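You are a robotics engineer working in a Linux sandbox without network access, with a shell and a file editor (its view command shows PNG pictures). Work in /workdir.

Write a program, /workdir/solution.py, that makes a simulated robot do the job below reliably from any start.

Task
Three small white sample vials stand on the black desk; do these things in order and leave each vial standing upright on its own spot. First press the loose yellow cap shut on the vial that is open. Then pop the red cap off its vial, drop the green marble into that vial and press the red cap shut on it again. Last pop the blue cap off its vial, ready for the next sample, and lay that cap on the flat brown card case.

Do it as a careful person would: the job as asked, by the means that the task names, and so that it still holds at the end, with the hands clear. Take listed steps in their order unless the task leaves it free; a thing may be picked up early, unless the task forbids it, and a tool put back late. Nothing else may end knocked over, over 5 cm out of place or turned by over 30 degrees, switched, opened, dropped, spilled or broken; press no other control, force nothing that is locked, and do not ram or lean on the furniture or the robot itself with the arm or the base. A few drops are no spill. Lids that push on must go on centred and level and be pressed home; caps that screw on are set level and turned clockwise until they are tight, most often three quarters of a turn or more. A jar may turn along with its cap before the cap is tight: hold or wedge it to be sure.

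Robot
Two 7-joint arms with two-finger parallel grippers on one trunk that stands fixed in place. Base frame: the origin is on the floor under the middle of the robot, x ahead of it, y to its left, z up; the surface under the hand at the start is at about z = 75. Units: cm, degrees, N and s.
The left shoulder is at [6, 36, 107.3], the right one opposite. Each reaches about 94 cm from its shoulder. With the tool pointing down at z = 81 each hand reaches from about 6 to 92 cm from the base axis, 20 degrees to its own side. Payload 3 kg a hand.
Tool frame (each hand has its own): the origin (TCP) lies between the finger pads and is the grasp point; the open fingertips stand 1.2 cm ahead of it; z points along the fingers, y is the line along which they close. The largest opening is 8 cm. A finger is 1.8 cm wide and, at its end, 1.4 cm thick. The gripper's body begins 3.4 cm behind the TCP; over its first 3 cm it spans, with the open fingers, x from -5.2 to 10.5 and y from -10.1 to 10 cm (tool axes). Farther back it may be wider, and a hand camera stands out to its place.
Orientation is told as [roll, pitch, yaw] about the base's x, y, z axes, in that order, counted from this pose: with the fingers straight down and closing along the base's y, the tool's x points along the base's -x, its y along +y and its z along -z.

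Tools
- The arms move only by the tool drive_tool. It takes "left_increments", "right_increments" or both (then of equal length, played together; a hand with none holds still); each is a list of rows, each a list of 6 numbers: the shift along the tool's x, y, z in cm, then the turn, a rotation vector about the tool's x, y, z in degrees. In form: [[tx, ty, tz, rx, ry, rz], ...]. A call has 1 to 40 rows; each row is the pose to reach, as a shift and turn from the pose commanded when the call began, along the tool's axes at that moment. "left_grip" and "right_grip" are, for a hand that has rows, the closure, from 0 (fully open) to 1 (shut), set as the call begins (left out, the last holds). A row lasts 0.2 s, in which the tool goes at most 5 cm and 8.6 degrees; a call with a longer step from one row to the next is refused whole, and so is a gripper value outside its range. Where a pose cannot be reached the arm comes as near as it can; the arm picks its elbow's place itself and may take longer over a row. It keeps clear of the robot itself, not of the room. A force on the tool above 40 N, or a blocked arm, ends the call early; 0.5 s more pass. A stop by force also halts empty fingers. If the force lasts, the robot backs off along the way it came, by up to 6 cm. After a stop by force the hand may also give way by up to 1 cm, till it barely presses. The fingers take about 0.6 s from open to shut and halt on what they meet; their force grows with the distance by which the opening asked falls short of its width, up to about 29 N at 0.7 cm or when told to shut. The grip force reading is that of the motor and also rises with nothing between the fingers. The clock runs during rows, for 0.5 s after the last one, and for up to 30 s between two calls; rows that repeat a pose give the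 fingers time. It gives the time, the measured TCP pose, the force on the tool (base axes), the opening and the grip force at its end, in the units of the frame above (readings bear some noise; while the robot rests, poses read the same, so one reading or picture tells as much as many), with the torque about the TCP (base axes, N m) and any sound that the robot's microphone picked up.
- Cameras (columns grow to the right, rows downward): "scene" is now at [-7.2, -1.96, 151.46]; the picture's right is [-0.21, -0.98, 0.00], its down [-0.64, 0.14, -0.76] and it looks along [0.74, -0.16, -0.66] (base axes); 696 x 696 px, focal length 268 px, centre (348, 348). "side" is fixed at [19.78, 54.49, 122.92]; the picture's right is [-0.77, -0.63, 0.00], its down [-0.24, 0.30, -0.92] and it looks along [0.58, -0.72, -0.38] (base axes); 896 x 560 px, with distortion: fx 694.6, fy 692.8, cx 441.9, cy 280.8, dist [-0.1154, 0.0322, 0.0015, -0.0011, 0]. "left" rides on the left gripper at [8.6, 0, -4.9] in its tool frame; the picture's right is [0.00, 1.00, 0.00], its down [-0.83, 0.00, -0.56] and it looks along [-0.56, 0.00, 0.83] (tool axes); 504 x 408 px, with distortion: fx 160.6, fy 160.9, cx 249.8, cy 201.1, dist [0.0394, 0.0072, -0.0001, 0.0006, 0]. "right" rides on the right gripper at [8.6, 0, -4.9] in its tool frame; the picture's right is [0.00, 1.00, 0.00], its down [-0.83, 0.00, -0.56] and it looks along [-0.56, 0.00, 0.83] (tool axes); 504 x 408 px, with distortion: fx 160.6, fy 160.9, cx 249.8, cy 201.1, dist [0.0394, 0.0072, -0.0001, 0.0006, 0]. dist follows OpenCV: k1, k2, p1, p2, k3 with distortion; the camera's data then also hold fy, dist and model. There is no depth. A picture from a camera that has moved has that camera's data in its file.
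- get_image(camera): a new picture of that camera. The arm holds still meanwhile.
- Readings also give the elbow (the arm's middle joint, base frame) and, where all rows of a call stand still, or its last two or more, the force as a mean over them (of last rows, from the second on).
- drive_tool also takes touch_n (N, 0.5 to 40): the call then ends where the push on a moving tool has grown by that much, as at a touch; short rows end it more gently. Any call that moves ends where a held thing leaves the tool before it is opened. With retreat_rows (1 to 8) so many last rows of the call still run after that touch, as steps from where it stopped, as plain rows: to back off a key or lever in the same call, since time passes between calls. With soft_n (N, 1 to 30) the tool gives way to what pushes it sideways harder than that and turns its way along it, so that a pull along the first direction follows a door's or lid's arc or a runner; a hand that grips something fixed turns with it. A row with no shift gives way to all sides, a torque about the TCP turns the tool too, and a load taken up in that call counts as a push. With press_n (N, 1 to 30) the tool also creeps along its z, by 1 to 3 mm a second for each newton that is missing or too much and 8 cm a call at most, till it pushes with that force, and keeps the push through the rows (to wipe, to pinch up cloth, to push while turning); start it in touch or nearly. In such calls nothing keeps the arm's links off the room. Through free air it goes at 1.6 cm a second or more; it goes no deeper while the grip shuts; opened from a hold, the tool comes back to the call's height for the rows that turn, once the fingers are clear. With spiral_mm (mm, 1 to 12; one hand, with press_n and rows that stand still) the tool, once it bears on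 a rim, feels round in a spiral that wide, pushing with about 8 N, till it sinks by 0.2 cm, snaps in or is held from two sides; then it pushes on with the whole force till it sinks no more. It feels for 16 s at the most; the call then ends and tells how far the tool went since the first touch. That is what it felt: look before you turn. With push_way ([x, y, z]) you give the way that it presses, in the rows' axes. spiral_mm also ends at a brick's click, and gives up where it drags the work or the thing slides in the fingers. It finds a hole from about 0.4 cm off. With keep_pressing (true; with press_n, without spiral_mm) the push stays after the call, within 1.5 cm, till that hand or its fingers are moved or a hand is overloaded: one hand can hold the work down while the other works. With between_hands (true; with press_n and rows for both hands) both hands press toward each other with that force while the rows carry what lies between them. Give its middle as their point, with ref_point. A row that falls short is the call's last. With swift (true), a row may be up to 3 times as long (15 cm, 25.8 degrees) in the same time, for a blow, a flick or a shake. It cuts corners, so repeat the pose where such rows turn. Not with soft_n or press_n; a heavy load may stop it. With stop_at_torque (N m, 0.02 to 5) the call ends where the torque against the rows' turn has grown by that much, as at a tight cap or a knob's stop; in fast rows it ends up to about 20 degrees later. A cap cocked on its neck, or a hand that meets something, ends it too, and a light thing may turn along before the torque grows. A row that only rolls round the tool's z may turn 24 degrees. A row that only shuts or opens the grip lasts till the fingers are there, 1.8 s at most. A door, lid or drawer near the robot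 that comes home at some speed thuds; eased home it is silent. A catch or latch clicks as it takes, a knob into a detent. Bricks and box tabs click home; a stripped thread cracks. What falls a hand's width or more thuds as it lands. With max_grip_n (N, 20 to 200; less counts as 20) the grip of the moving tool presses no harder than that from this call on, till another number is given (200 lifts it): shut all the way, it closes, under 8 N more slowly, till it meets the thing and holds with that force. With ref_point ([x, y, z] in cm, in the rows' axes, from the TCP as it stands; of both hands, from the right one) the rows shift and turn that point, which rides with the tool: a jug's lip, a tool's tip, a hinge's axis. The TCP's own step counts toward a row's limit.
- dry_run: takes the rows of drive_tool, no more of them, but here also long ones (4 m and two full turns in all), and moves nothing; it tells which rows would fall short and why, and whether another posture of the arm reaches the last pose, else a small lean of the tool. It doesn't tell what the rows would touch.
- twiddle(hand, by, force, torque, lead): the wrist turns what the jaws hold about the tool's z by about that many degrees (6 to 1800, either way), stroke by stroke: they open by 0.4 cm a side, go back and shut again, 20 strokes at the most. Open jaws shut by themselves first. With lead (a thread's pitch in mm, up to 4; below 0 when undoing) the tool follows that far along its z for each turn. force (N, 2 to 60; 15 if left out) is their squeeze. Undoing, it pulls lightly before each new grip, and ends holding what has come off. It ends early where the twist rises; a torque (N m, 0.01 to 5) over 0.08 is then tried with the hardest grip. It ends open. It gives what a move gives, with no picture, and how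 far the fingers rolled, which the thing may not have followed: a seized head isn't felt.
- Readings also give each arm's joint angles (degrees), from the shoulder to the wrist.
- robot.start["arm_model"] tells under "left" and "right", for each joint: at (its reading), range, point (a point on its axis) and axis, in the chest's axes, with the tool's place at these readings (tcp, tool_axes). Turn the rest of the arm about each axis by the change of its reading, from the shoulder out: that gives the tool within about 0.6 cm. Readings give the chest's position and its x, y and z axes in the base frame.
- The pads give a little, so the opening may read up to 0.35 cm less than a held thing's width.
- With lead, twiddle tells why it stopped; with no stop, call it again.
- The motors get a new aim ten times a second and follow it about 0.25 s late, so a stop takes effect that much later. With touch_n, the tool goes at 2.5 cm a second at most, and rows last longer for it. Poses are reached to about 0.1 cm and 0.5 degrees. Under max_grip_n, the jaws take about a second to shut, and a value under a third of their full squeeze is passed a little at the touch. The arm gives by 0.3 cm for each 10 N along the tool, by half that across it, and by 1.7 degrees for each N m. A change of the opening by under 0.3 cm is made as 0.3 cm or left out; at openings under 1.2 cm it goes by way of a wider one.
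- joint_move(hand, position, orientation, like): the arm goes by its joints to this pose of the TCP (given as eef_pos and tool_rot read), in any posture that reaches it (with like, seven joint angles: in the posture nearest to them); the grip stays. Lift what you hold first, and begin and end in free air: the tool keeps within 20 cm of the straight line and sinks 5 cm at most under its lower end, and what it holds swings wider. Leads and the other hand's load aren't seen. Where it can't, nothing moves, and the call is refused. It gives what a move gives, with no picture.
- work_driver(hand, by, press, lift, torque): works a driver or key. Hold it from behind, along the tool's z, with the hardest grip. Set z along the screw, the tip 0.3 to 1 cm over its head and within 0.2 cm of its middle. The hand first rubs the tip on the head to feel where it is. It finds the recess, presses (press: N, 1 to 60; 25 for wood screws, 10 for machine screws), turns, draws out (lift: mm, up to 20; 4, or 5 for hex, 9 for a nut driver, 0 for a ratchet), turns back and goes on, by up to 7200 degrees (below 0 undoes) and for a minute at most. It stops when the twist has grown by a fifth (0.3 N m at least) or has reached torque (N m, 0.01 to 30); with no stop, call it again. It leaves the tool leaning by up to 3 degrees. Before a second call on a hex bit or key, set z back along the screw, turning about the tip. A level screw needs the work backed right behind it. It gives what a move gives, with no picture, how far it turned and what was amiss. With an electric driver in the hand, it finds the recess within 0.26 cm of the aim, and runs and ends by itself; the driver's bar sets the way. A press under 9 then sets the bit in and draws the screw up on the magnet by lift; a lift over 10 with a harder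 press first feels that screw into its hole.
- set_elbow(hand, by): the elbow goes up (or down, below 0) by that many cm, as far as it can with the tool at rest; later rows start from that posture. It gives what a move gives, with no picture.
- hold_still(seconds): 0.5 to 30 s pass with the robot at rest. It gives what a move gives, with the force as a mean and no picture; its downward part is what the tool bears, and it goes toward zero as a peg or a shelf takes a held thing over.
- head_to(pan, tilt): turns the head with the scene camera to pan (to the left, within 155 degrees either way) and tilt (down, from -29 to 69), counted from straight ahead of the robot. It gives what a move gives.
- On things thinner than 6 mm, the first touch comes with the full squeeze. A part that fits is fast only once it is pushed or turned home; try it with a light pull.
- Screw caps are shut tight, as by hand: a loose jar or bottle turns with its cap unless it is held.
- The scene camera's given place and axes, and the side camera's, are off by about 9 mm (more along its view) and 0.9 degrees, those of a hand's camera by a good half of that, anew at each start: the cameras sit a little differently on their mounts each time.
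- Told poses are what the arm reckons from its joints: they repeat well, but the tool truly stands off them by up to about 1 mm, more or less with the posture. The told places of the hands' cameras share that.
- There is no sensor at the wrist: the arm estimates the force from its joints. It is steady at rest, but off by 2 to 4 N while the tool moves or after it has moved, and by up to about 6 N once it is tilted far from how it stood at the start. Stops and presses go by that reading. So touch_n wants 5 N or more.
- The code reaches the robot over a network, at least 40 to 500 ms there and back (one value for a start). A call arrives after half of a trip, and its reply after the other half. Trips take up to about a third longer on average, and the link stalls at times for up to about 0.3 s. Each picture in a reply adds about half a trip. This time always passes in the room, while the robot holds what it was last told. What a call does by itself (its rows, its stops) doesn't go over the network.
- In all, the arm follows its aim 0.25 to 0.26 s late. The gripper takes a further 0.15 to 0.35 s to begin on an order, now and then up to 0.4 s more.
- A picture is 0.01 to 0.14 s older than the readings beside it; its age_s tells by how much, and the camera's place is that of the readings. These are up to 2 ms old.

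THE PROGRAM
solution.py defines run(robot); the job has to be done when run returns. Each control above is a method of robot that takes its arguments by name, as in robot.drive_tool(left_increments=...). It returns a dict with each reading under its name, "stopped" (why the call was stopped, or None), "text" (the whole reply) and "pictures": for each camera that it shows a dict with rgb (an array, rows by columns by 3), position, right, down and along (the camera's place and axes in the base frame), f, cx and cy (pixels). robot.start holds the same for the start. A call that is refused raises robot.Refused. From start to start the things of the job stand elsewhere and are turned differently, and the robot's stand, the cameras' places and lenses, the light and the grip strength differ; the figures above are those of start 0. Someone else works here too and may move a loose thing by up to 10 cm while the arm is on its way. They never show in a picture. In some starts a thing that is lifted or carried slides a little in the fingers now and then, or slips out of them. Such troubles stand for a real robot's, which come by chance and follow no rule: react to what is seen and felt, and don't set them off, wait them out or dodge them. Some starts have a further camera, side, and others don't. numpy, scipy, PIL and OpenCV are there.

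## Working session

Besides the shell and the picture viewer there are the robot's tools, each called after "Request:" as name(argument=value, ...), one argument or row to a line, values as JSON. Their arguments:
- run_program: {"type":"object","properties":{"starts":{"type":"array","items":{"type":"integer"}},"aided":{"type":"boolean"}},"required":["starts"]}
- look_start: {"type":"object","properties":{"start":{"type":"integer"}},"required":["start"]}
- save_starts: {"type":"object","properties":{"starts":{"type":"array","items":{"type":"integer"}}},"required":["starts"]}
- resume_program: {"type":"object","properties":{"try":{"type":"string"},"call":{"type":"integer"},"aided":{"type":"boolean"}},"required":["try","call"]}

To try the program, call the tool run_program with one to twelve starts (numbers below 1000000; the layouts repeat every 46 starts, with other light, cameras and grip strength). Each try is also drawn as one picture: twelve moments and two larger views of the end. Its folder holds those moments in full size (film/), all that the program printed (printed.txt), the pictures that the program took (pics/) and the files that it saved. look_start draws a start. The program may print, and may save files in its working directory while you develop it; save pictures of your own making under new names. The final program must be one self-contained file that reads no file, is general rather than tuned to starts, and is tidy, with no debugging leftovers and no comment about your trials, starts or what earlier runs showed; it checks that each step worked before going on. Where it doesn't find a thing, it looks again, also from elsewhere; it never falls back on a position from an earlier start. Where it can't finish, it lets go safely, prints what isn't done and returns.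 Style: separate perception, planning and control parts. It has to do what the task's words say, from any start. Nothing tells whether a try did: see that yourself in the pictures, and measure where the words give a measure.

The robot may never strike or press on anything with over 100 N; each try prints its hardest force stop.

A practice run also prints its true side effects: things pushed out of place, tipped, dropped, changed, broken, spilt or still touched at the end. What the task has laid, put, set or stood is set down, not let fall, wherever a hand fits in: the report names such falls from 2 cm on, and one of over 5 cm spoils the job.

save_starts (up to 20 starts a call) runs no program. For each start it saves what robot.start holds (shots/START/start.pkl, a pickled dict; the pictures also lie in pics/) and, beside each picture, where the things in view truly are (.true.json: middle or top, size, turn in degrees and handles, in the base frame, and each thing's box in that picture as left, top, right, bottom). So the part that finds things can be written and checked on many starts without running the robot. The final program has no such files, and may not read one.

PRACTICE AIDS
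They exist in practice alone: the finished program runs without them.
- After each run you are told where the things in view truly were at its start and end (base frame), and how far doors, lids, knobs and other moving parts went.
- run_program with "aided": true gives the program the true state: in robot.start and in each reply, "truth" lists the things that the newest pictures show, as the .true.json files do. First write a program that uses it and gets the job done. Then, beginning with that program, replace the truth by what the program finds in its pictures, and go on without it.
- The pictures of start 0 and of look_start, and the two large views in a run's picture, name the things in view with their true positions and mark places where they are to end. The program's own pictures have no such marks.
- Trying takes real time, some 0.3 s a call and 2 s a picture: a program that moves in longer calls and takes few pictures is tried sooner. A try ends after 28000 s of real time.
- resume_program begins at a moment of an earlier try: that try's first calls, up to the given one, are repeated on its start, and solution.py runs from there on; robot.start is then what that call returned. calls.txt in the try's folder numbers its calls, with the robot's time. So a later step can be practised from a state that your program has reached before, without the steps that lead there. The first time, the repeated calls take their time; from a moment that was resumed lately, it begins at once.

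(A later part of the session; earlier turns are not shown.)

```bash
cd /workdir; cat > tab.py <<'E'
import pickle, json, glob, numpy as np
def things(n):
    out=[]
    for f in glob.glob(f'shots/{n}/pics/*.true.json'):
        for t in json.load(open(f))['things']:
            key=(t['name'],tuple(t.get('centre',t.get('top'))))
            if key not in [o[0] for o in out]: out.append((key,t))
    return [o[1] for o in out]
if __name__=='__main__':
  for n in range(30):
    s=pickle.load(open(f'shots/{n}/start.pkl','rb'))
    print('---',n,list(s['pictures']),'L',s['left_eef_pos'],s['left_tool_rot'],'R',s['right_eef_pos'],s['right_tool_rot'],'chest',s['chest position'],s['head pan, tilt'])
    for t in sorted(things(n),key=lambda t:t['name']):
        if 'button' in t['name']: continue
        print('    ',t['name'],t.get('centre',t.get('top')),t.get('size'),t.get('yaw'),t.get('tilt'))
E
python3 tab.py
```

```text
--- 0 ['scene', 'right', 'left', 'side'] L [60.53, 24.74, 102.25] [0.0, 0.0, 0.0] R [51.07, -24.76, 108.13] [0.0, 0.0, 0.0] chest [0.01, 0.01, 107.32] [-12.1, 40.9]
     card case [86.1, -0.8, 75.6] [6.5, 9.0, 1.2] -106.0 0
     marble [89.2, 16.4, 75.8] [1.6, 1.6, 1.6] 146.0 0
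     monitor [88.7, -21.6, 98.2] [66.0, 17.0, 46.5] -137.0 0
     sample [75.0, 9.9, 75.4] [1.4, 1.4] -135.0 None
     sample vial [66.5, -8.5, 77.0] [2.4, 2.4, 4.0] -135.0 0
     sample vial [75.0, 9.9, 77.0] [2.4, 2.4, 4.0] -135.0 0
     sample vial [67.5, 1.8, 77.0] [2.4, 2.4, 4.0] -135.0 0
     sample vial lid [75.0, 9.9, 79.5] [2.6, 2.6, 0.9] -135.0 0
     sample vial lid [67.5, 1.8, 79.5] [2.6, 2.6, 0.9] -135.0 0
     sample vial lid [75.0, -8.5, 75.4] [2.6, 2.6, 0.9] -135.0 0
     skate helmet [89.4, 40.0, 81.7] [21.2, 24.4, 13.5] -135.0 0
     tablet [50.1, -26.8, 85.1] [26.8, 14.0, 20.2] -121.0 0
--- 1 ['scene', 'right', 'left', 'side'] L [50.49, 20.33, 104.59] [0.0, 0.0, 0.0] R [47.27, -25.83, 106.2] [0.0, 0.0, 0.0] chest [-0.0, 0.0, 107.3] [-9.1, 49.9]
     card case [77.6, -4.3, 75.6] [6.5, 9.0, 1.2] 9.0 0
     marble [70.8, 0.9, 75.8] [1.6, 1.6, 1.6] -169.0 0
     monitor [85.2, -25.2, 98.2] [66.0, 17.0, 46.5] -137.0 0
     sample [71.4, 6.4, 75.4] [1.4, 1.4] -135.0 None
     sample vial [62.9, -12.0, 77.0] [2.4, 2.4, 4.0] -135.0 0
     sample vial [71.4, 6.4, 77.0] [2.4, 2.4, 4.0] -135.0 0
     sample vial [64.0, -1.8, 77.0] [2.4, 2.4, 4.0] -135.0 0
     sample vial lid [71.4, 6.4, 79.5] [2.6, 2.6, 0.9] -135.0 0
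     sample vial lid [64.0, -1.8, 79.5] [2.6, 2.6, 0.9] -135.0 0
     sample vial lid [71.4, -12.0, 75.4] [2.6, 2.6, 0.9] -135.0 0
     tablet [46.6, -30.3, 85.1] [26.8, 14.0, 20.2] -121.0 0
--- 2 ['scene', 'right', 'left', 'side'] L [52.1, 27.48, 103.98] [0.1, 0.1, -0.1] R [48.25, -20.21, 107.46] [0.0, 0.1, 0.0] chest [0.01, -0.0, 107.3] [13.2, 49.6]
     card case [83.6, 5.2, 75.6] [6.5, 9.0, 1.2] 73.0 0
     marble [80.5, 13.9, 75.8] [1.6, 1.6, 1.6] -101.0 0
     monitor [85.2, -25.1, 98.2] [66.0, 17.0, 46.5] -137.0 0
     sample [71.4, 6.4, 75.4] [1.4, 1.4] -135.0 None
     sample vial [62.9, -12.0, 77.0] [2.4, 2.4, 4.0] -135.0 0
     sample vial [71.4, 6.4, 77.0] [2.4, 2.4, 4.0] -135.0 0
     sample vial [64.0, -1.8, 77.0] [2.4, 2.4, 4.0] -135.0 0
     sample vial lid [64.0, -1.8, 79.5] [2.6, 2.6, 0.9] -135.0 0
     sample vial lid [71.4, 6.4, 79.5] [2.6, 2.6, 0.9] -135.0 0
     sample vial lid [71.4, -12.0, 75.4] [2.6, 2.6, 0.9] -135.0 0
     skate helmet [85.9, 36.4, 81.7] [21.2, 24.4, 13.5] -135.0 0
     tablet [46.6, -30.3, 85.1] [26.8, 14.0, 20.2] -121.0 0
--- 3 ['scene', 'right', 'left', 'side'] L [49.82, 18.6, 110.14] [0.0, 0.0, 0.0] R [51.74, -17.33, 109.97] [0.0, 0.0, 0.4] chest [-0.01, -0.01, 107.3] [0.5, 52.3]
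     card case [78.9, 0.3, 75.6] [6.5, 9.0, 1.2] -95.0 0
     marble [89.8, 6.8, 75.8] [1.6, 1.6, 1.6] -65.0 0
     monitor [85.2, -25.2, 98.2] [66.0, 17.0, 46.5] -137.0 0
     sample [71.4, 6.4, 75.4] [1.4, 1.4] -135.0 None
     sample vial [62.9, -12.0, 77.0] [2.4, 2.4, 4.0] -135.0 0
     sample vial [71.4, 6.4, 77.0] [2.4, 2.4, 4.0] -135.0 0
     sample vial [64.0, -1.8, 77.0] [2.4, 2.4, 4.0] -135.0 0
     sample vial lid [64.0, -1.8, 79.5] [2.6, 2.6, 0.9] -135.0 0
     sample vial lid [71.4, 6.4, 79.5] [2.6, 2.6, 0.9] -135.0 0
     sample vial lid [71.4, -12.0, 75.4] [2.6, 2.6, 0.9] -135.0 0
     tablet [46.6, -30.3, 85.1] [26.8, 14.0, 20.2] -121.0 0
--- 4 ['scene', 'right', 'left', 'side'] L [58.81, 17.9, 110.37] [0.0, 0.0, 0.0] R [59.31, -30.99, 106.8] [0.0, 0.0, 0.0] chest [0.02, 0.0, 107.29] [7.1, 48.7]
     card case [78.3, -5.9, 75.6] [6.5, 9.0, 1.2] -13.0 0
     marble [81.0, 7.7, 75.8] [1.6, 1.6, 1.6] 152.0 0
     monitor [88.7, -28.7, 98.2] [66.0, 17.0, 46.5] -137.0 0
     old phone [94.0, 31.8, 133.6] [7.5, 15.0, 1.0] -120.0 0
     sample [75.0, 2.8, 75.4] [1.4, 1.4] -135.0 None
     sample vial [66.5, -15.5, 77.0] [2.4, 2.4, 4.0] -135.0 0
     sample vial [75.0, 2.8, 77.0] [2.4, 2.4, 4.0] -135.0 0
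     sample vial [67.5, -5.3, 77.0] [2.4, 2.4, 4.0] -135.0 0
     sample vial lid [75.0, 2.8, 79.5] [2.6, 2.6, 0.9] -135.0 0
     sample vial lid [75.0, -15.5, 75.4] [2.6, 2.6, 0.9] -135.0 0
     sample vial lid [67.5, -5.3, 79.5] [2.6, 2.6, 0.9] -135.0 0
     tablet [50.1, -33.9, 85.1] [26.8, 14.0, 20.2] -121.0 0
--- 5 ['scene', 'right', 'left', 'side'] L [61.66, 24.3, 108.02] [0.0, -0.1, 0.0] R [53.04, -19.98, 108.45] [0.0, 0.0, -0.1] chest [-0.0, 0.01, 107.29] [3.5, 48.3]
     card case [81.5, -11.0, 75.6] [6.5, 9.0, 1.2] -97.0 0
     marble [83.4, 15.3, 75.8] [1.6, 1.6, 1.6] -164.0 0
     monitor [88.7, -28.7, 98.2] [66.0, 17.0, 46.5] -137.0 0
     old phone [94.0, 31.8, 133.6] [7.5, 15.0, 1.0] -120.0 0
     sample [75.0, 2.8, 75.4] [1.4, 1.4] -135.0 None
     sample vial [66.5, -15.6, 77.0] [2.4, 2.4, 4.0] -135.0 0
     sample vial [75.0, 2.8, 77.0] [2.4, 2.4, 4.0] -135.0 0
     sample vial [67.5, -5.3, 77.0] [2.4, 2.4, 4.0] -135.0 0
     sample vial lid [67.5, -5.3, 79.5] [2.6, 2.6, 0.9] -135.0 0
     sample vial lid [75.0, 2.8, 79.5] [2.6, 2.6, 0.9] -135.0 0
     sample vial lid [75.0, -15.6, 75.4] [2.6, 2.6, 0.9] -135.0 0
     skate helmet [89.4, 32.9, 81.7] [21.2, 24.4, 13.5] -135.0 0
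     tablet [50.1, -33.9, 85.1] [26.8, 14.0, 20.2] -121.0 0
--- 6 ['scene', 'right', 'left', 'side'] L [60.77, 29.93, 109.58] [0.0, 0.0, 0.0] R [48.29, -21.84, 108.08] [0.0, 0.0, 0.0] chest [0.01, -0.0, 107.3] [-4.2, 36.4]
     card case [80.1, 0.5, 75.6] [6.5, 9.0, 1.2] 20.0 0
     marble [85.2, 19.7, 75.8] [1.6, 1.6, 1.6] 65.0 0
     monitor [88.7, -21.6, 98.2] [66.0, 17.0, 46.5] -137.0 0
     old phone [94.0, 38.9, 133.6] [7.5, 15.0, 1.0] -120.0 0
     sample [75.0, 9.9, 75.4] [1.4, 1.4] -135.0 None
     sample vial [66.5, -8.5, 77.0] [2.4, 2.4, 4.0] -135.0 0
     sample vial [75.0, 9.9, 77.0] [2.4, 2.4, 4.0] -135.0 0
     sample vial [67.5, 1.8, 77.0] [2.4, 2.4, 4.0] -135.0 0
     sample vial lid [75.0, 9.9, 79.5] [2.6, 2.6, 0.9] -135.0 0
     sample vial lid [67.5, 1.8, 79.5] [2.6, 2.6, 0.9] -135.0 0
     sample vial lid [75.0, -8.5, 75.4] [2.6, 2.6, 0.9] -135.0 0
     skate helmet [89.4, 40.0, 81.7] [21.2, 24.4, 13.5] -135.0 0
     tablet [50.1, -26.8, 85.1] [26.8, 14.0, 20.2] -121.0 0
--- 7 ['scene', 'right', 'left', 'side'] L [48.5, 17.53, 109.36] [0.0, 0.0, 0.0] R [55.69, -23.22, 107.91] [0.0, -0.1, 0.1] chest [-0.01, 0.0, 107.31] [13.6, 50.5]
     card case [87.5, 9.1, 75.6] [6.5, 9.0, 1.2] -38.0 0
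     marble [71.5, -3.3, 75.8] [1.6, 1.6, 1.6] 97.0 0
     monitor [88.7, -21.6, 98.2] [66.0, 17.0, 46.5] -137.0 0
     sample [75.0, 9.9, 75.4] [1.4, 1.4] -135.0 None
     sample vial [66.5, -8.5, 77.0] [2.4, 2.4, 4.0] -135.0 0
     sample vial [75.0, 9.9, 77.0] [2.4, 2.4, 4.0] -135.0 0
     sample vial [67.5, 1.8, 77.0] [2.4, 2.4, 4.0] -135.0 0
     sample vial lid [67.5, 1.8, 79.5] [2.6, 2.6, 0.9] -135.0 0
     sample vial lid [75.0, -8.5, 75.4] [2.6, 2.6, 0.9] -135.0 0
     sample vial lid [75.0, 9.9, 79.5] [2.6, 2.6, 0.9] -135.0 0
     tablet [50.1, -26.8, 85.1] [26.8, 14.0, 20.2] -121.0 0
--- 8 ['scene', 'right', 'left', 'side'] L [47.04, 24.96, 109.44] [0.0, 0.0, -0.1] R [62.74, -25.24, 105.1] [0.0, 0.1, 0.0] chest [0.0, -0.0, 107.31] [2.4, 49.7]
     card case [67.5, -19.5, 75.6] [6.5, 9.0, 1.2] 167.0 0
     marble [84.9, 15.8, 75.8] [1.6, 1.6, 1.6] -175.0 0
     monitor [85.2, -25.2, 98.2] [66.0, 17.0, 46.5] -137.0 0
     sample [71.4, 6.4, 75.4] [1.4, 1.4] -135.0 None
     sample vial [62.9, -12.0, 77.0] [2.4, 2.4, 4.0] -135.0 0
     sample vial [71.4, 6.4, 77.0] [2.4, 2.4, 4.0] -135.0 0
     sample vial [64.0, -1.8, 77.0] [2.4, 2.4, 4.0] -135.0 0
     sample vial lid [71.4, -12.0, 75.4] [2.6, 2.6, 0.9] -135.0 0
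     sample vial lid [64.0, -1.8, 79.5] [2.6, 2.6, 0.9] -135.0 0
     sample vial lid [71.4, 6.4, 79.5] [2.6, 2.6, 0.9] -135.0 0
     tablet [46.6, -30.3, 85.1] [26.8, 14.0, 20.2] -121.0 0
--- 9 ['scene', 'right', 'left', 'side'] L [63.73, 28.04, 106.68] [0.0, 0.0, 0.0] R [60.4, -19.29, 109.47] [0.0, 0.0, 0.1] chest [-0.0, 0.01, 107.3] [2.1, 38.3]
     card case [81.9, 6.5, 75.6] [6.5, 9.0, 1.2] -27.0 0
     marble [77.6, 18.7, 75.8] [1.6, 1.6, 1.6] -3.0 0
     monitor [81.6, -21.6, 98.2] [66.0, 17.0, 46.5] -137.0 0
     old phone [87.0, 38.9, 133.6] [7.5, 15.0, 1.0] -120.0 0
     sample [67.9, 9.9, 75.4] [1.4, 1.4] -135.0 None
     sample vial [59.4, -8.5, 77.0] [2.4, 2.4, 4.0] -135.0 0
     sample vial [67.9, 9.9, 77.0] [2.4, 2.4, 4.0] -135.0 0
     sample vial [60.5, 1.8, 77.0] [2.4, 2.4, 4.0] -135.0 0
     sample vial lid [67.9, 9.9, 79.5] [2.6, 2.6, 0.9] -135.0 0
     sample vial lid [67.9, -8.5, 75.4] [2.6, 2.6, 0.9] -135.0 0
     sample vial lid [60.5, 1.8, 79.5] [2.6, 2.6, 0.9] -135.0 0
     skate helmet [82.4, 40.0, 81.7] [21.2, 24.4, 13.5] -135.0 0
     spiky ball [77.3, 58.2, 78.2] [6.4, 6.4, 6.4] -135.0 0
     tablet [43.0, -26.8, 85.1] [26.8, 14.0, 20.2] -121.0 0
--- 10 ['scene', 'right', 'left', 'side'] L [55.21, 30.08, 100.78] [0.0, 0.0, 0.0] R [54.78, -19.95, 101.99] [0.0, 0.0, 0.0] chest [-0.01, 0.01, 107.3] [7.0, 36.7]
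     card case [80.8, 6.0, 75.6] [6.5, 9.0, 1.2] 18.0 0
     marble [89.4, 9.1, 75.8] [1.6, 1.6, 1.6] -50.0 0
     monitor [85.2, -18.1, 98.2] [66.0, 17.0, 46.5] -137.0 0
     sample [71.4, 13.4, 75.4] [1.4, 1.4] -135.0 None
     sample vial [62.9, -4.9, 77.0] [2.4, 2.4, 4.0] -135.0 0
     sample vial [71.4, 13.4, 77.0] [2.4, 2.4, 4.0] -135.0 0
     sample vial [64.0, 5.3, 77.0] [2.4, 2.4, 4.0] -135.0 0
     sample vial lid [71.4, 13.4, 79.5] [2.6, 2.6, 0.9] -135.0 0
     sample vial lid [64.0, 5.3, 79.5] [2.6, 2.6, 0.9] -135.0 0
     sample vial lid [71.4, -4.9, 75.4] [2.6, 2.6, 0.9] -135.0 0
     skate helmet [85.9, 43.5, 81.7] [21.2, 24.4, 13.5] -135.0 0
     tablet [46.6, -23.3, 85.1] [26.8, 14.0, 20.2] -121.0 0
--- 11 ['scene', 'right', 'left', 'side'] L [62.36, 18.16, 108.42] [0.0, 0.0, 0.1] R [51.06, -28.13, 102.24] [0.0, 0.0, 0.0] chest [0.0, -0.0, 107.29] [9.5, 51.6]
     card case [77.5, -8.2, 75.6] [6.5, 9.0, 1.2] -143.0 0
     marble [75.8, 7.6, 75.8] [1.6, 1.6, 1.6] -72.0 0
     monitor [88.7, -28.7, 98.2] [66.0, 17.0, 46.5] -137.0 0
     old phone [94.0, 31.8, 133.6] [7.5, 15.0, 1.0] -120.0 0
     sample [75.0, 2.8, 75.4] [1.4, 1.4] -135.0 None
     sample vial [66.5, -15.6, 77.0] [2.4, 2.4, 4.0] -135.0 0
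     sample vial [75.0, 2.8, 77.0] [2.4, 2.4, 4.0] -135.0 0
     sample vial [67.5, -5.3, 77.0] [2.4, 2.4, 4.0] -135.0 0
     sample vial lid [75.0, 2.8, 79.5] [2.6, 2.6, 0.9] -135.0 0
     sample vial lid [67.5, -5.3, 79.5] [2.6, 2.6, 0.9] -135.0 0
     sample vial lid [75.0, -15.6, 75.4] [2.6, 2.6, 0.9] -135.0 0
     skate helmet [89.4, 32.9, 81.7] [21.2, 24.4, 13.5] -135.0 0
     tablet [50.1, -33.9, 85.1] [26.8, 14.0, 20.2] -121.0 0
--- 12 ['scene', 'right', 'left', 'side'] L [52.9, 19.75, 104.1] [0.0, 0.0, 0.0] R [52.47, -18.54, 100.66] [0.0, 0.0, 0.0] chest [-0.0, 0.0, 107.3] [-7.9, 44.9]
     card case [77.8, 10.6, 75.6] [6.5, 9.0, 1.2] -163.0 0
     marble [91.4, 11.3, 75.8] [1.6, 1.6, 1.6] 124.0 0
     monitor [85.2, -25.1, 98.2] [66.0, 17.0, 46.5] -137.0 0
     sample [71.4, 6.4, 75.4] [1.4, 1.4] -135.0 None
     sample vial [62.9, -12.0, 77.0] [2.4, 2.4, 4.0] -135.0 0
     sample vial [71.4, 6.4, 77.0] [2.4, 2.4, 4.0] -135.0 0
     sample vial [64.0, -1.8, 77.0] [2.4, 2.4, 4.0] -135.0 0
     sample vial lid [64.0, -1.8, 79.5] [2.6, 2.6, 0.9] -135.0 0
     sample vial lid [71.4, -12.0, 75.4] [2.6, 2.6, 0.9] -135.0 0
     sample vial lid [71.4, 6.4, 79.5] [2.6, 2.6, 0.9] -135.0 0
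     skate helmet [85.9, 36.4, 81.7] [21.2, 24.4, 13.5] -135.0 0
     tablet [46.6, -30.3, 85.1] [26.8, 14.0, 20.2] -121.0 0
--- 13 ['scene', 'right', 'left', 'side'] L [57.5, 23.34, 102.84] [0.0, -0.1, 0.0] R [55.39, -25.94, 107.77] [0.0, 0.0, 0.0] chest [0.0, -0.02, 107.31] [-12.6, 55.2]
     card case [75.9, -2.8, 75.6] [6.5, 9.0, 1.2] -76.0 0
     marble [88.0, -0.9, 75.8] [1.6, 1.6, 1.6] 60.0 0
     monitor [85.2, -25.2, 98.2] [66.0, 17.0, 46.5] -137.0 0
     sample [71.4, 6.4, 75.4] [1.4, 1.4] -135.0 None
     sample vial [62.9, -12.0, 77.0] [2.4, 2.4, 4.0] -135.0 0
     sample vial [71.4, 6.4, 77.0] [2.4, 2.4, 4.0] -135.0 0
     sample vial [64.0, -1.8, 77.0] [2.4, 2.4, 4.0] -135.0 0
     sample vial lid [71.4, 6.4, 79.5] [2.6, 2.6, 0.9] -135.0 0
     sample vial lid [64.0, -1.8, 79.5] [2.6, 2.6, 0.9] -135.0 0
     sample vial lid [71.4, -12.0, 75.4] [2.6, 2.6, 0.9] -135.0 0
     skate helmet [85.9, 36.4, 81.7] [21.2, 24.4, 13.5] -135.0 0
     tablet [46.6, -30.3, 85.1] [26.8, 14.0, 20.2] -121.0 0
--- 14 ['scene', 'right', 'left', 'side'] L [61.01, 15.75, 109.87] [0.0, 0.0, 0.0] R [51.68, -36.47, 102.66] [0.0, 0.1, 0.1] chest [-0.01, 0.0, 107.28] [-3.7, 42.5]
     card case [79.2, 5.1, 75.6] [6.5, 9.0, 1.2] -31.0 0
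     marble [83.1, -3.2, 75.8] [1.6, 1.6, 1.6] -92.0 0
     monitor [85.2, -32.2, 98.2] [66.0, 17.0, 46.5] -137.0 0
     old phone [90.5, 28.3, 133.6] [7.5, 15.0, 1.0] -120.0 0
     sample [71.4, -0.7, 75.4] [1.4, 1.4] -135.0 None
     sample vial [62.9, -19.1, 77.0] [2.4, 2.4, 4.0] -135.0 0
     sample vial [71.4, -0.7, 77.0] [2.4, 2.4, 4.0] -135.0 0
     sample vial [64.0, -8.8, 77.0] [2.4, 2.4, 4.0] -135.0 0
     sample vial lid [71.4, -0.7, 79.5] [2.6, 2.6, 0.9] -135.0 0
     sample vial lid [71.4, -19.1, 75.4] [2.6, 2.6, 0.9] -135.0 0
     sample vial lid [64.0, -8.8, 79.5] [2.6, 2.6, 0.9] -135.0 0
     skate helmet [85.9, 29.3, 81.7] [21.2, 24.4, 13.5] -135.0 0
     tablet [46.6, -37.4, 85.1] [26.8, 14.0, 20.2] -121.0 0
--- 15 ['scene', 'right', 'left', 'side'] L [65.15, 22.01, 107.35] [0.0, 0.1, 0.0] R [52.29, -20.53, 104.5] [0.0, 0.0, 0.0] chest [-0.0, -0.0, 107.28] [0.9, 35.3]
     card case [80.5, 11.8, 75.6] [6.5, 9.0, 1.2] -50.0 0
     marble [68.4, -4.9, 75.8] [1.6, 1.6, 1.6] -101.0 0
     monitor [85.2, -25.1, 98.2] [66.0, 17.0, 46.5] -137.0 0
     old phone [90.5, 35.4, 133.6] [7.5, 15.0, 1.0] -120.0 0
     sample [71.4, 6.4, 75.4] [1.4, 1.4] -135.0 None
     sample vial [62.9, -12.0, 77.0] [2.4, 2.4, 4.0] -135.0 0
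     sample vial [71.4, 6.4, 77.0] [2.4, 2.4, 4.0] -135.0 0
     sample vial [64.0, -1.8, 77.0] [2.4, 2.4, 4.0] -135.0 0
     sample vial lid [71.4, 6.4, 79.5] [2.6, 2.6, 0.9] -135.0 0
     sample vial lid [64.0, -1.8, 79.5] [2.6, 2.6, 0.9] -135.0 0
     sample vial lid [71.4, -12.0, 75.4] [2.6, 2.6, 0.9] -135.0 0
     skate helmet [85.9, 36.4, 81.7] [21.2, 24.4, 13.5] -135.0 0
     tablet [46.6, -30.3, 85.1] [26.8, 14.0, 20.2] -121.0 0
--- 16 ['scene', 'right', 'left', 'side'] L [53.17, 27.89, 102.93] [0.0, 0.0, 0.0] R [60.45, -23.59, 103.85] [0.0, 0.0, 0.0] chest [0.01, -0.02, 107.31] [-4.9, 33.6]
     card case [82.5, -3.2, 75.6] [6.5, 9.0, 1.2] -162.0 0
     marble [79.3, 6.1, 75.8] [1.6, 1.6, 1.6] -117.0 0
     monitor [88.7, -21.6, 98.2] [66.0, 17.0, 46.5] -137.0 0
     sample [75.0, 9.9, 75.4] [1.4, 1.4] -135.0 None
     sample vial [66.5, -8.5, 77.0] [2.4, 2.4, 4.0] -135.0 0
     sample vial [75.0, 9.9, 77.0] [2.4, 2.4, 4.0] -135.0 0
     sample vial [67.5, 1.8, 77.0] [2.4, 2.4, 4.0] -135.0 0
     sample vial lid [75.0, -8.5, 75.4] [2.6, 2.6, 0.9] -135.0 0
     sample vial lid [67.5, 1.8, 79.5] [2.6, 2.6, 0.9] -135.0 0
     sample vial lid [75.0, 9.9, 79.5] [2.6, 2.6, 0.9] -135.0 0
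     skate helmet [89.4, 40.0, 81.7] [21.2, 24.4, 13.5] -135.0 0
     tablet [50.1, -26.8, 85.1] [26.8, 14.0, 20.2] -121.0 0
--- 17 ['scene', 'right', 'left', 'side'] L [54.52, 17.61, 100.76] [0.0, 0.0, 0.0] R [56.01, -26.15, 103.97] [0.0, 0.0, 0.0] chest [-0.01, 0.02, 107.3] [-9.5, 45.1]
     card case [77.5, 0.9, 75.6] [6.5, 9.0, 1.2] -45.0 0
     marble [69.4, -2.7, 75.8] [1.6, 1.6, 1.6] -160.0 0
     monitor [85.2, -25.1, 98.2] [66.0, 17.0, 46.5] -137.0 0
     sample [71.4, 6.4, 75.4] [1.4, 1.4] -135.0 None
     sample vial [62.9, -12.0, 77.0] [2.4, 2.4, 4.0] -135.0 0
     sample vial [71.4, 6.4, 77.0] [2.4, 2.4, 4.0] -135.0 0
     sample vial [64.0, -1.8, 77.0] [2.4, 2.4, 4.0] -135.0 0
     sample vial lid [71.4, 6.4, 79.5] [2.6, 2.6, 0.9] -135.0 0
     sample vial lid [64.0, -1.8, 79.5] [2.6, 2.6, 0.9] -135.0 0
     sample vial lid [71.4, -12.0, 75.4] [2.6, 2.6, 0.9] -135.0 0
     skate helmet [85.9, 36.4, 81.7] [21.2, 24.4, 13.5] -135.0 0
     tablet [46.6, -30.3, 85.1] [26.8, 14.0, 20.2] -121.0 0
--- 18 ['scene', 'right', 'left', 'side'] L [54.96, 20.42, 108.05] [0.0, 0.0, 0.0] R [49.62, -16.11, 103.97] [0.0, 0.0, 0.0] chest [-0.01, 0.0, 107.31] [14.6, 33.7]
     card case [78.8, -7.7, 75.6] [6.5, 9.0, 1.2] 180.0 0
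     marble [91.1, 9.1, 75.8] [1.6, 1.6, 1.6] 150.0 0
     monitor [85.2, -25.2, 98.2] [66.0, 17.0, 46.5] -137.0 0
     sample [71.4, 6.4, 75.4] [1.4, 1.4] -135.0 None
     sample vial [62.9, -12.0, 77.0] [2.4, 2.4, 4.0] -135.0 0
     sample vial [71.4, 6.4, 77.0] [2.4, 2.4, 4.0] -135.0 0
     sample vial [64.0, -1.8, 77.0] [2.4, 2.4, 4.0] -135.0 0
     sample vial lid [64.0, -1.8, 79.5] [2.6, 2.6, 0.9] -135.0 0
     sample vial lid [71.4, 6.4, 79.5] [2.6, 2.6, 0.9] -135.0 0
     sample vial lid [71.4, -12.0, 75.4] [2.6, 2.6, 0.9] -135.0 0
     skate helmet [85.9, 36.4, 81.7] [21.2, 24.4, 13.5] -135.0 0
     tablet [46.6, -30.3, 85.1] [26.8, 14.0, 20.2] -121.0 0
--- 19 ['scene', 'right', 'left', 'side'] L [50.54, 16.64, 108.52] [-0.1, 0.0, 0.1] R [46.3, -23.09, 100.91] [0.0, 0.0, 0.0] chest [-0.02, -0.02, 107.31] [-4.7, 41.7]
     card case [91.4, 10.3, 75.6] [6.5, 9.0, 1.2] 25.0 0
     marble [79.2, -9.0, 75.8] [1.6, 1.6, 1.6] 126.0 0
     monitor [85.2, -25.1, 98.2] [66.0, 17.0, 46.5] -137.0 0
     sample [71.4, 6.4, 75.4] [1.4, 1.4] -135.0 None
     sample vial [62.9, -12.0, 77.0] [2.4, 2.4, 4.0] -135.0 0
     sample vial [71.4, 6.4, 77.0] [2.4, 2.4, 4.0] -135.0 0
     sample vial [64.0, -1.8, 77.0] [2.4, 2.4, 4.0] -135.0 0
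     sample vial lid [64.0, -1.8, 79.5] [2.6, 2.6, 0.9] -135.0 0
     sample vial lid [71.4, 6.4, 79.5] [2.6, 2.6, 0.9] -135.0 0
     sample vial lid [71.4, -12.0, 75.4] [2.6, 2.6, 0.9] -135.0 0
     tablet [46.6, -30.3, 85.1] [26.8, 14.0, 20.2] -121.0 0
--- 20 ['scene', 'right', 'left', 'side'] L [55.25, 24.52, 101.79] [0.0, 0.0, 0.0] R [45.63, -16.66, 100.85] [0.0, 0.0, 0.0] chest [0.01, -0.01, 107.31] [-11.3, 47.7]
     card case [87.3, 7.4, 75.6] [6.5, 9.0, 1.2] -165.0 0
     marble [67.7, 1.5, 75.8] [1.6, 1.6, 1.6] 11.0 0
     monitor [81.6, -21.6, 98.2] [66.0, 17.0, 46.5] -137.0 0
     sample [67.9, 9.9, 75.4] [1.4, 1.4] -135.0 None
     sample vial [59.4, -8.5, 77.0] [2.4, 2.4, 4.0] -135.0 0
     sample vial [67.9, 9.9, 77.0] [2.4, 2.4, 4.0] -135.0 0
     sample vial [60.5, 1.8, 77.0] [2.4, 2.4, 4.0] -135.0 0
     sample vial lid [67.9, 9.9, 79.5] [2.6, 2.6, 0.9] -135.0 0
     sample vial lid [60.5, 1.8, 79.5] [2.6, 2.6, 0.9] -135.0 0
     sample vial lid [67.9, -8.5, 75.4] [2.6, 2.6, 0.9] -135.0 0
     skate helmet [82.4, 40.0, 81.7] [21.2, 24.4, 13.5] -135.0 0
     tablet [43.0, -26.8, 85.1] [26.8, 14.0, 20.2] -121.0 0
--- 21 ['scene', 'right', 'left', 'side'] L [57.24, 26.48, 108.75] [0.0, 0.0, 0.0] R [63.53, -25.72, 102.95] [0.0, 0.1, 0.0] chest [-0.01, -0.02, 107.28] [13.2, 54.0]
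     card case [83.1, -2.2, 75.6] [6.5, 9.0, 1.2] -164.0 0
     marble [79.1, 17.6, 75.8] [1.6, 1.6, 1.6] -177.0 0
     monitor [85.2, -25.2, 98.2] [66.0, 17.0, 46.5] -137.0 0
     old phone [90.5, 35.4, 133.6] [7.5, 15.0, 1.0] -120.0 0
     sample [71.4, 6.4, 75.4] [1.4, 1.4] -135.0 None
     sample vial [62.9, -12.0, 77.0] [2.4, 2.4, 4.0] -135.0 0
     sample vial [71.4, 6.4, 77.0] [2.4, 2.4, 4.0] -135.0 0
     sample vial [64.0, -1.8, 77.0] [2.4, 2.4, 4.0] -135.0 0
     sample vial lid [71.4, -12.0, 75.4] [2.6, 2.6, 0.9] -135.0 0
     sample vial lid [64.0, -1.8, 79.5] [2.6, 2.6, 0.9] -135.0 0
     sample vial lid [71.4, 6.4, 79.5] [2.6, 2.6, 0.9] -135.0 0
     skate helmet [85.9, 36.4, 81.7] [21.2, 24.4, 13.5] -135.0 0
     tablet [46.6, -30.3, 85.1] [26.8, 14.0, 20.2] -121.0 0
--- 22 ['scene', 'right', 'left', 'side'] L [49.05, 21.18, 102.6] [0.0, 0.1, -0.1] R [43.58, -21.31, 106.88] [0.0, -0.1, 0.1] chest [-0.01, 0.01, 107.3] [12.9, 39.3]
     card case [80.7, 1.3, 75.6] [6.5, 9.0, 1.2] -56.0 0
     marble [90.2, 12.9, 75.8] [1.6, 1.6, 1.6] 162.0 0
     monitor [81.6, -21.6, 98.2] [66.0, 17.0, 46.5] -137.0 0
     sample [67.9, 9.9, 75.4] [1.4, 1.4] -135.0 None
     sample vial [59.4, -8.5, 77.0] [2.4, 2.4, 4.0] -135.0 0
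     sample vial [67.9, 9.9, 77.0] [2.4, 2.4, 4.0] -135.0 0
     sample vial [60.5, 1.8, 77.0] [2.4, 2.4, 4.0] -135.0 0
     sample vial lid [67.9, 9.9, 79.5] [2.6, 2.6, 0.9] -135.0 0
     sample vial lid [60.5, 1.8, 79.5] [2.6, 2.6, 0.9] -135.0 0
     sample vial lid [67.9, -8.5, 75.4] [2.6, 2.6, 0.9] -135.0 0
     skate helmet [82.4, 40.0, 81.7] [21.2, 24.4, 13.5] -135.0 0
     tablet [43.0, -26.8, 85.1] [26.8, 14.0, 20.2] -121.0 0
--- 23 ['scene', 'right', 'left', 'side'] L [47.03, 22.18, 107.16] [0.0, 0.0, 0.0] R [61.82, -30.07, 108.45] [0.0, 0.0, 0.0] chest [0.01, 0.0, 107.31] [-10.1, 43.4]
     card case [82.6, -6.1, 75.6] [6.5, 9.0, 1.2] -140.0 0
     marble [82.2, 10.0, 75.8] [1.6, 1.6, 1.6] -70.0 0
     monitor [88.7, -28.7, 98.2] [66.0, 17.0, 46.5] -137.0 0
     sample [75.0, 2.8, 75.4] [1.4, 1.4] -135.0 None
     sample vial [66.5, -15.5, 77.0] [2.4, 2.4, 4.0] -135.0 0
     sample vial [75.0, 2.8, 77.0] [2.4, 2.4, 4.0] -135.0 0
     sample vial [67.5, -5.3, 77.0] [2.4, 2.4, 4.0] -135.0 0
     sample vial lid [75.0, -15.5, 75.4] [2.6, 2.6, 0.9] -135.0 0
     sample vial lid [67.5, -5.3, 79.5] [2.6, 2.6, 0.9] -135.0 0
     sample vial lid [75.0, 2.8, 79.5] [2.6, 2.6, 0.9] -135.0 0
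     tablet [50.1, -33.9, 85.1] [26.8, 14.0, 20.2] -121.0 0
--- 24 ['scene', 'right', 'left', 'side'] L [60.45, 25.41, 105.98] [0.0, 0.0, 0.0] R [42.14, -24.02, 108.68] [0.0, 0.0, 0.0] chest [0.01, 0.01, 107.3] [-17.6, 36.1]
     card case [88.8, 10.7, 75.6] [6.5, 9.0, 1.2] -76.0 0
     marble [78.3, 5.1, 75.8] [1.6, 1.6, 1.6] 119.0 0
     monitor [85.2, -25.2, 98.2] [66.0, 17.0, 46.5] -137.0 0
     old phone [90.5, 35.4, 133.6] [7.5, 15.0, 1.0] -120.0 0
     sample [71.4, 6.4, 75.4] [1.4, 1.4] -135.0 None
     sample vial [62.9, -12.0, 77.0] [2.4, 2.4, 4.0] -135.0 0
     sample vial [71.4, 6.4, 77.0] [2.4, 2.4, 4.0] -135.0 0
     sample vial [64.0, -1.8, 77.0] [2.4, 2.4, 4.0] -135.0 0
     sample vial lid [71.4, 6.4, 79.5] [2.6, 2.6, 0.9] -135.0 0
     sample vial lid [64.0, -1.8, 79.5] [2.6, 2.6, 0.9] -135.0 0
     skate helmet [85.9, 36.4, 81.7] [21.2, 24.4, 13.5] -135.0 0
     tablet [46.6, -30.3, 85.1] [26.8, 14.0, 20.2] -121.0 0
--- 25 ['scene', 'right', 'left', 'side'] L [63.17, 19.34, 104.11] [0.0, 0.0, 0.0] R [61.2, -28.68, 107.14] [0.0, -0.1, 0.0] chest [-0.02, 0.01, 107.3] [-16.3, 45.7]
     card case [80.6, -14.0, 75.6] [6.5, 9.0, 1.2] 124.0 0
     marble [66.8, -6.1, 75.8] [1.6, 1.6, 1.6] -137.0 0
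     monitor [85.2, -32.2, 98.2] [66.0, 17.0, 46.5] -137.0 0
     old phone [90.5, 28.3, 133.6] [7.5, 15.0, 1.0] -120.0 0
     sample [71.4, -0.7, 75.4] [1.4, 1.4] -135.0 None
     sample vial [62.9, -19.1, 77.0] [2.4, 2.4, 4.0] -135.0 0
     sample vial [71.4, -0.7, 77.0] [2.4, 2.4, 4.0] -135.0 0
     sample vial [64.0, -8.8, 77.0] [2.4, 2.4, 4.0] -135.0 0
     sample vial lid [71.4, -0.7, 79.5] [2.6, 2.6, 0.9] -135.0 0
     sample vial lid [64.0, -8.8, 79.5] [2.6, 2.6, 0.9] -135.0 0
     sample vial lid [71.4, -19.1, 75.4] [2.6, 2.6, 0.9] -135.0 0
     skate helmet [85.9, 29.4, 81.7] [21.2, 24.4, 13.5] -135.0 0
     spiky ball [80.8, 47.6, 78.2] [6.4, 6.4, 6.4] -135.0 0
     tablet [46.6, -37.4, 85.1] [26.8, 14.0, 20.2] -121.0 0
--- 26 ['scene', 'right', 'left', 'side'] L [64.62, 26.61, 107.04] [0.0, -0.1, 0.0] R [58.69, -33.98, 101.22] [0.0, 0.0, 0.0] chest [0.0, -0.01, 107.3] [8.6, 47.6]
     card case [96.0, 2.4, 75.6] [6.5, 9.0, 1.2] 80.0 0
     marble [86.4, 6.2, 75.8] [1.6, 1.6, 1.6] 88.0 0
     monitor [88.7, -28.7, 98.2] [66.0, 17.0, 46.5] -137.0 0
     old phone [94.0, 31.8, 133.6] [7.5, 15.0, 1.0] -120.0 0
     sample [75.0, 2.8, 75.4] [1.4, 1.4] -135.0 None
     sample vial [66.5, -15.6, 77.0] [2.4, 2.4, 4.0] -135.0 0
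     sample vial [75.0, 2.8, 77.0] [2.4, 2.4, 4.0] -135.0 0
     sample vial [67.5, -5.3, 77.0] [2.4, 2.4, 4.0] -135.0 0
     sample vial lid [75.0, -15.6, 75.4] [2.6, 2.6, 0.9] -135.0 0
     sample vial lid [67.5, -5.3, 79.5] [2.6, 2.6, 0.9] -135.0 0
     sample vial lid [75.0, 2.8, 79.5] [2.6, 2.6, 0.9] -135.0 0
     skate helmet [89.4, 32.9, 81.7] [21.2, 24.4, 13.5] -135.0 0
     spiky ball [84.4, 51.1, 78.2] [6.4, 6.4, 6.4] -135.0 0
     tablet [50.1, -33.9, 85.1] [26.8, 14.0, 20.2] -121.0 0
--- 27 ['scene', 'right', 'left', 'side'] L [54.98, 26.14, 107.02] [0.0, 0.0, 0.0] R [60.84, -20.52, 108.86] [0.0, 0.0, 0.1] chest [0.01, 0.01, 107.31] [-6.8, 55.7]
     card case [82.0, 3.3, 75.6] [6.5, 9.0, 1.2] -71.0 0
     marble [74.5, 20.1, 75.8] [1.6, 1.6, 1.6] -45.0 0
     monitor [85.2, -18.1, 98.2] [66.0, 17.0, 46.5] -137.0 0
     sample [71.4, 13.4, 75.4] [1.4, 1.4] -135.0 None
     sample vial [62.9, -4.9, 77.0] [2.4, 2.4, 4.0] -135.0 0
     sample vial [71.4, 13.4, 77.0] [2.4, 2.4, 4.0] -135.0 0
     sample vial [64.0, 5.3, 77.0] [2.4, 2.4, 4.0] -135.0 0
     sample vial lid [71.4, 13.4, 79.5] [2.6, 2.6, 0.9] -135.0 0
     sample vial lid [64.0, 5.3, 79.5] [2.6, 2.6, 0.9] -135.0 0
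     sample vial lid [71.4, -4.9, 75.4] [2.6, 2.6, 0.9] -135.0 0
     skate helmet [85.9, 43.5, 81.7] [21.2, 24.4, 13.5] -135.0 0
     tablet [46.6, -23.3, 85.1] [26.8, 14.0, 20.2] -121.0 0
--- 28 ['scene', 'right', 'left', 'side'] L [59.21, 27.66, 109.27] [0.0, 0.0, 0.0] R [55.15, -23.24, 107.41] [0.0, -0.1, 0.0] chest [0.01, -0.01, 107.28] [8.1, 41.8]
     card case [86.0, 1.0, 75.6] [6.5, 9.0, 1.2] 113.0 0
     marble [88.7, 12.7, 75.8] [1.6, 1.6, 1.6] 154.0 0
     monitor [92.2, -25.2, 98.2] [66.0, 17.0, 46.5] -137.0 0
     sample [78.5, 6.4, 75.4] [1.4, 1.4] -135.0 None
     sample vial [70.0, -12.0, 77.0] [2.4, 2.4, 4.0] -135.0 0
     sample vial [78.5, 6.4, 77.0] [2.4, 2.4, 4.0] -135.0 0
     sample vial [71.1, -1.8, 77.0] [2.4, 2.4, 4.0] -135.0 0
     sample vial lid [71.1, -1.8, 79.5] [2.6, 2.6, 0.9] -135.0 0
     sample vial lid [78.5, -12.0, 75.4] [2.6, 2.6, 0.9] -135.0 0
     sample vial lid [78.5, 6.4, 79.5] [2.6, 2.6, 0.9] -135.0 0
     tablet [53.6, -30.3, 85.1] [26.8, 14.0, 20.2] -121.0 0
--- 29 ['scene', 'right', 'left', 'side'] L [47.68, 19.7, 102.62] [0.0, 0.0, 0.0] R [57.16, -21.41, 105.62] [0.0, 0.0, 0.0] chest [-0.01, 0.01, 107.29] [-15.2, 31.2]
     card case [71.5, -16.3, 75.6] [6.5, 9.0, 1.2] -34.0 0
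     marble [83.3, -5.2, 75.8] [1.6, 1.6, 1.6] -61.0 0
     monitor [88.7, -21.6, 98.2] [66.0, 17.0, 46.5] -137.0 0
     sample [75.0, 9.9, 75.4] [1.4, 1.4] -135.0 None
     sample vial [66.5, -8.5, 77.0] [2.4, 2.4, 4.0] -135.0 0
     sample vial [75.0, 9.9, 77.0] [2.4, 2.4, 4.0] -135.0 0
     sample vial [67.5, 1.8, 77.0] [2.4, 2.4, 4.0] -135.0 0
     sample vial lid [67.5, 1.8, 79.5] [2.6, 2.6, 0.9] -135.0 0
     sample vial lid [75.0, 9.9, 79.5] [2.6, 2.6, 0.9] -135.0 0
     sample vial lid [75.0, -8.5, 75.4] [2.6, 2.6, 0.9] -135.0 0
     tablet [50.1, -26.8, 85.1] [26.8, 14.0, 20.2] -121.0 0
```

```bash
cd /workdir; cat > crop.py <<'E'
import sys, cv2, numpy as np
# crop.py in out x0 y0 x1 y1 scale [gamma]
a=sys.argv
im=cv2.imread(a[1]); x0,y0,x1,y1=map(int,a[3:7]); s=float(a[7]); g=float(a[8]) if len(a)>8 else 1
c=im[y0:y1,x0:x1]; c=cv2.resize(c,None,fx=s,fy=s,interpolation=cv2.INTER_CUBIC)
c=(255*(c/255.)**g).astype(np.uint8)
cv2.imwrite(a[2],c)
E
mkdir -p v; python3 crop.py shots/0/pics/000_side.png v/a.png 180 300 520 460 4 0.7
python3 - <<'E'
import cv2, numpy as np
ims=[cv2.resize(cv2.imread(f'/workdir/shots/{n}/pics/000_side.png'),(448,280),interpolation=cv2.INTER_AREA) for n in range(16)]
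cv2.imwrite('/workdir/v/b.png',np.vstack([np.hstack(ims[i*4:i*4+4]) for i in range(4)]))
ims=[cv2.imread(f'/workdir/shots/{n}/pics/000_left.png') for n in range(12)]
cv2.imwrite('/workdir/v/c.png',np.vstack([np.hstack(ims[i*4:i*4+4]) for i in range(3)]))
E
```

```text
(no output)
```

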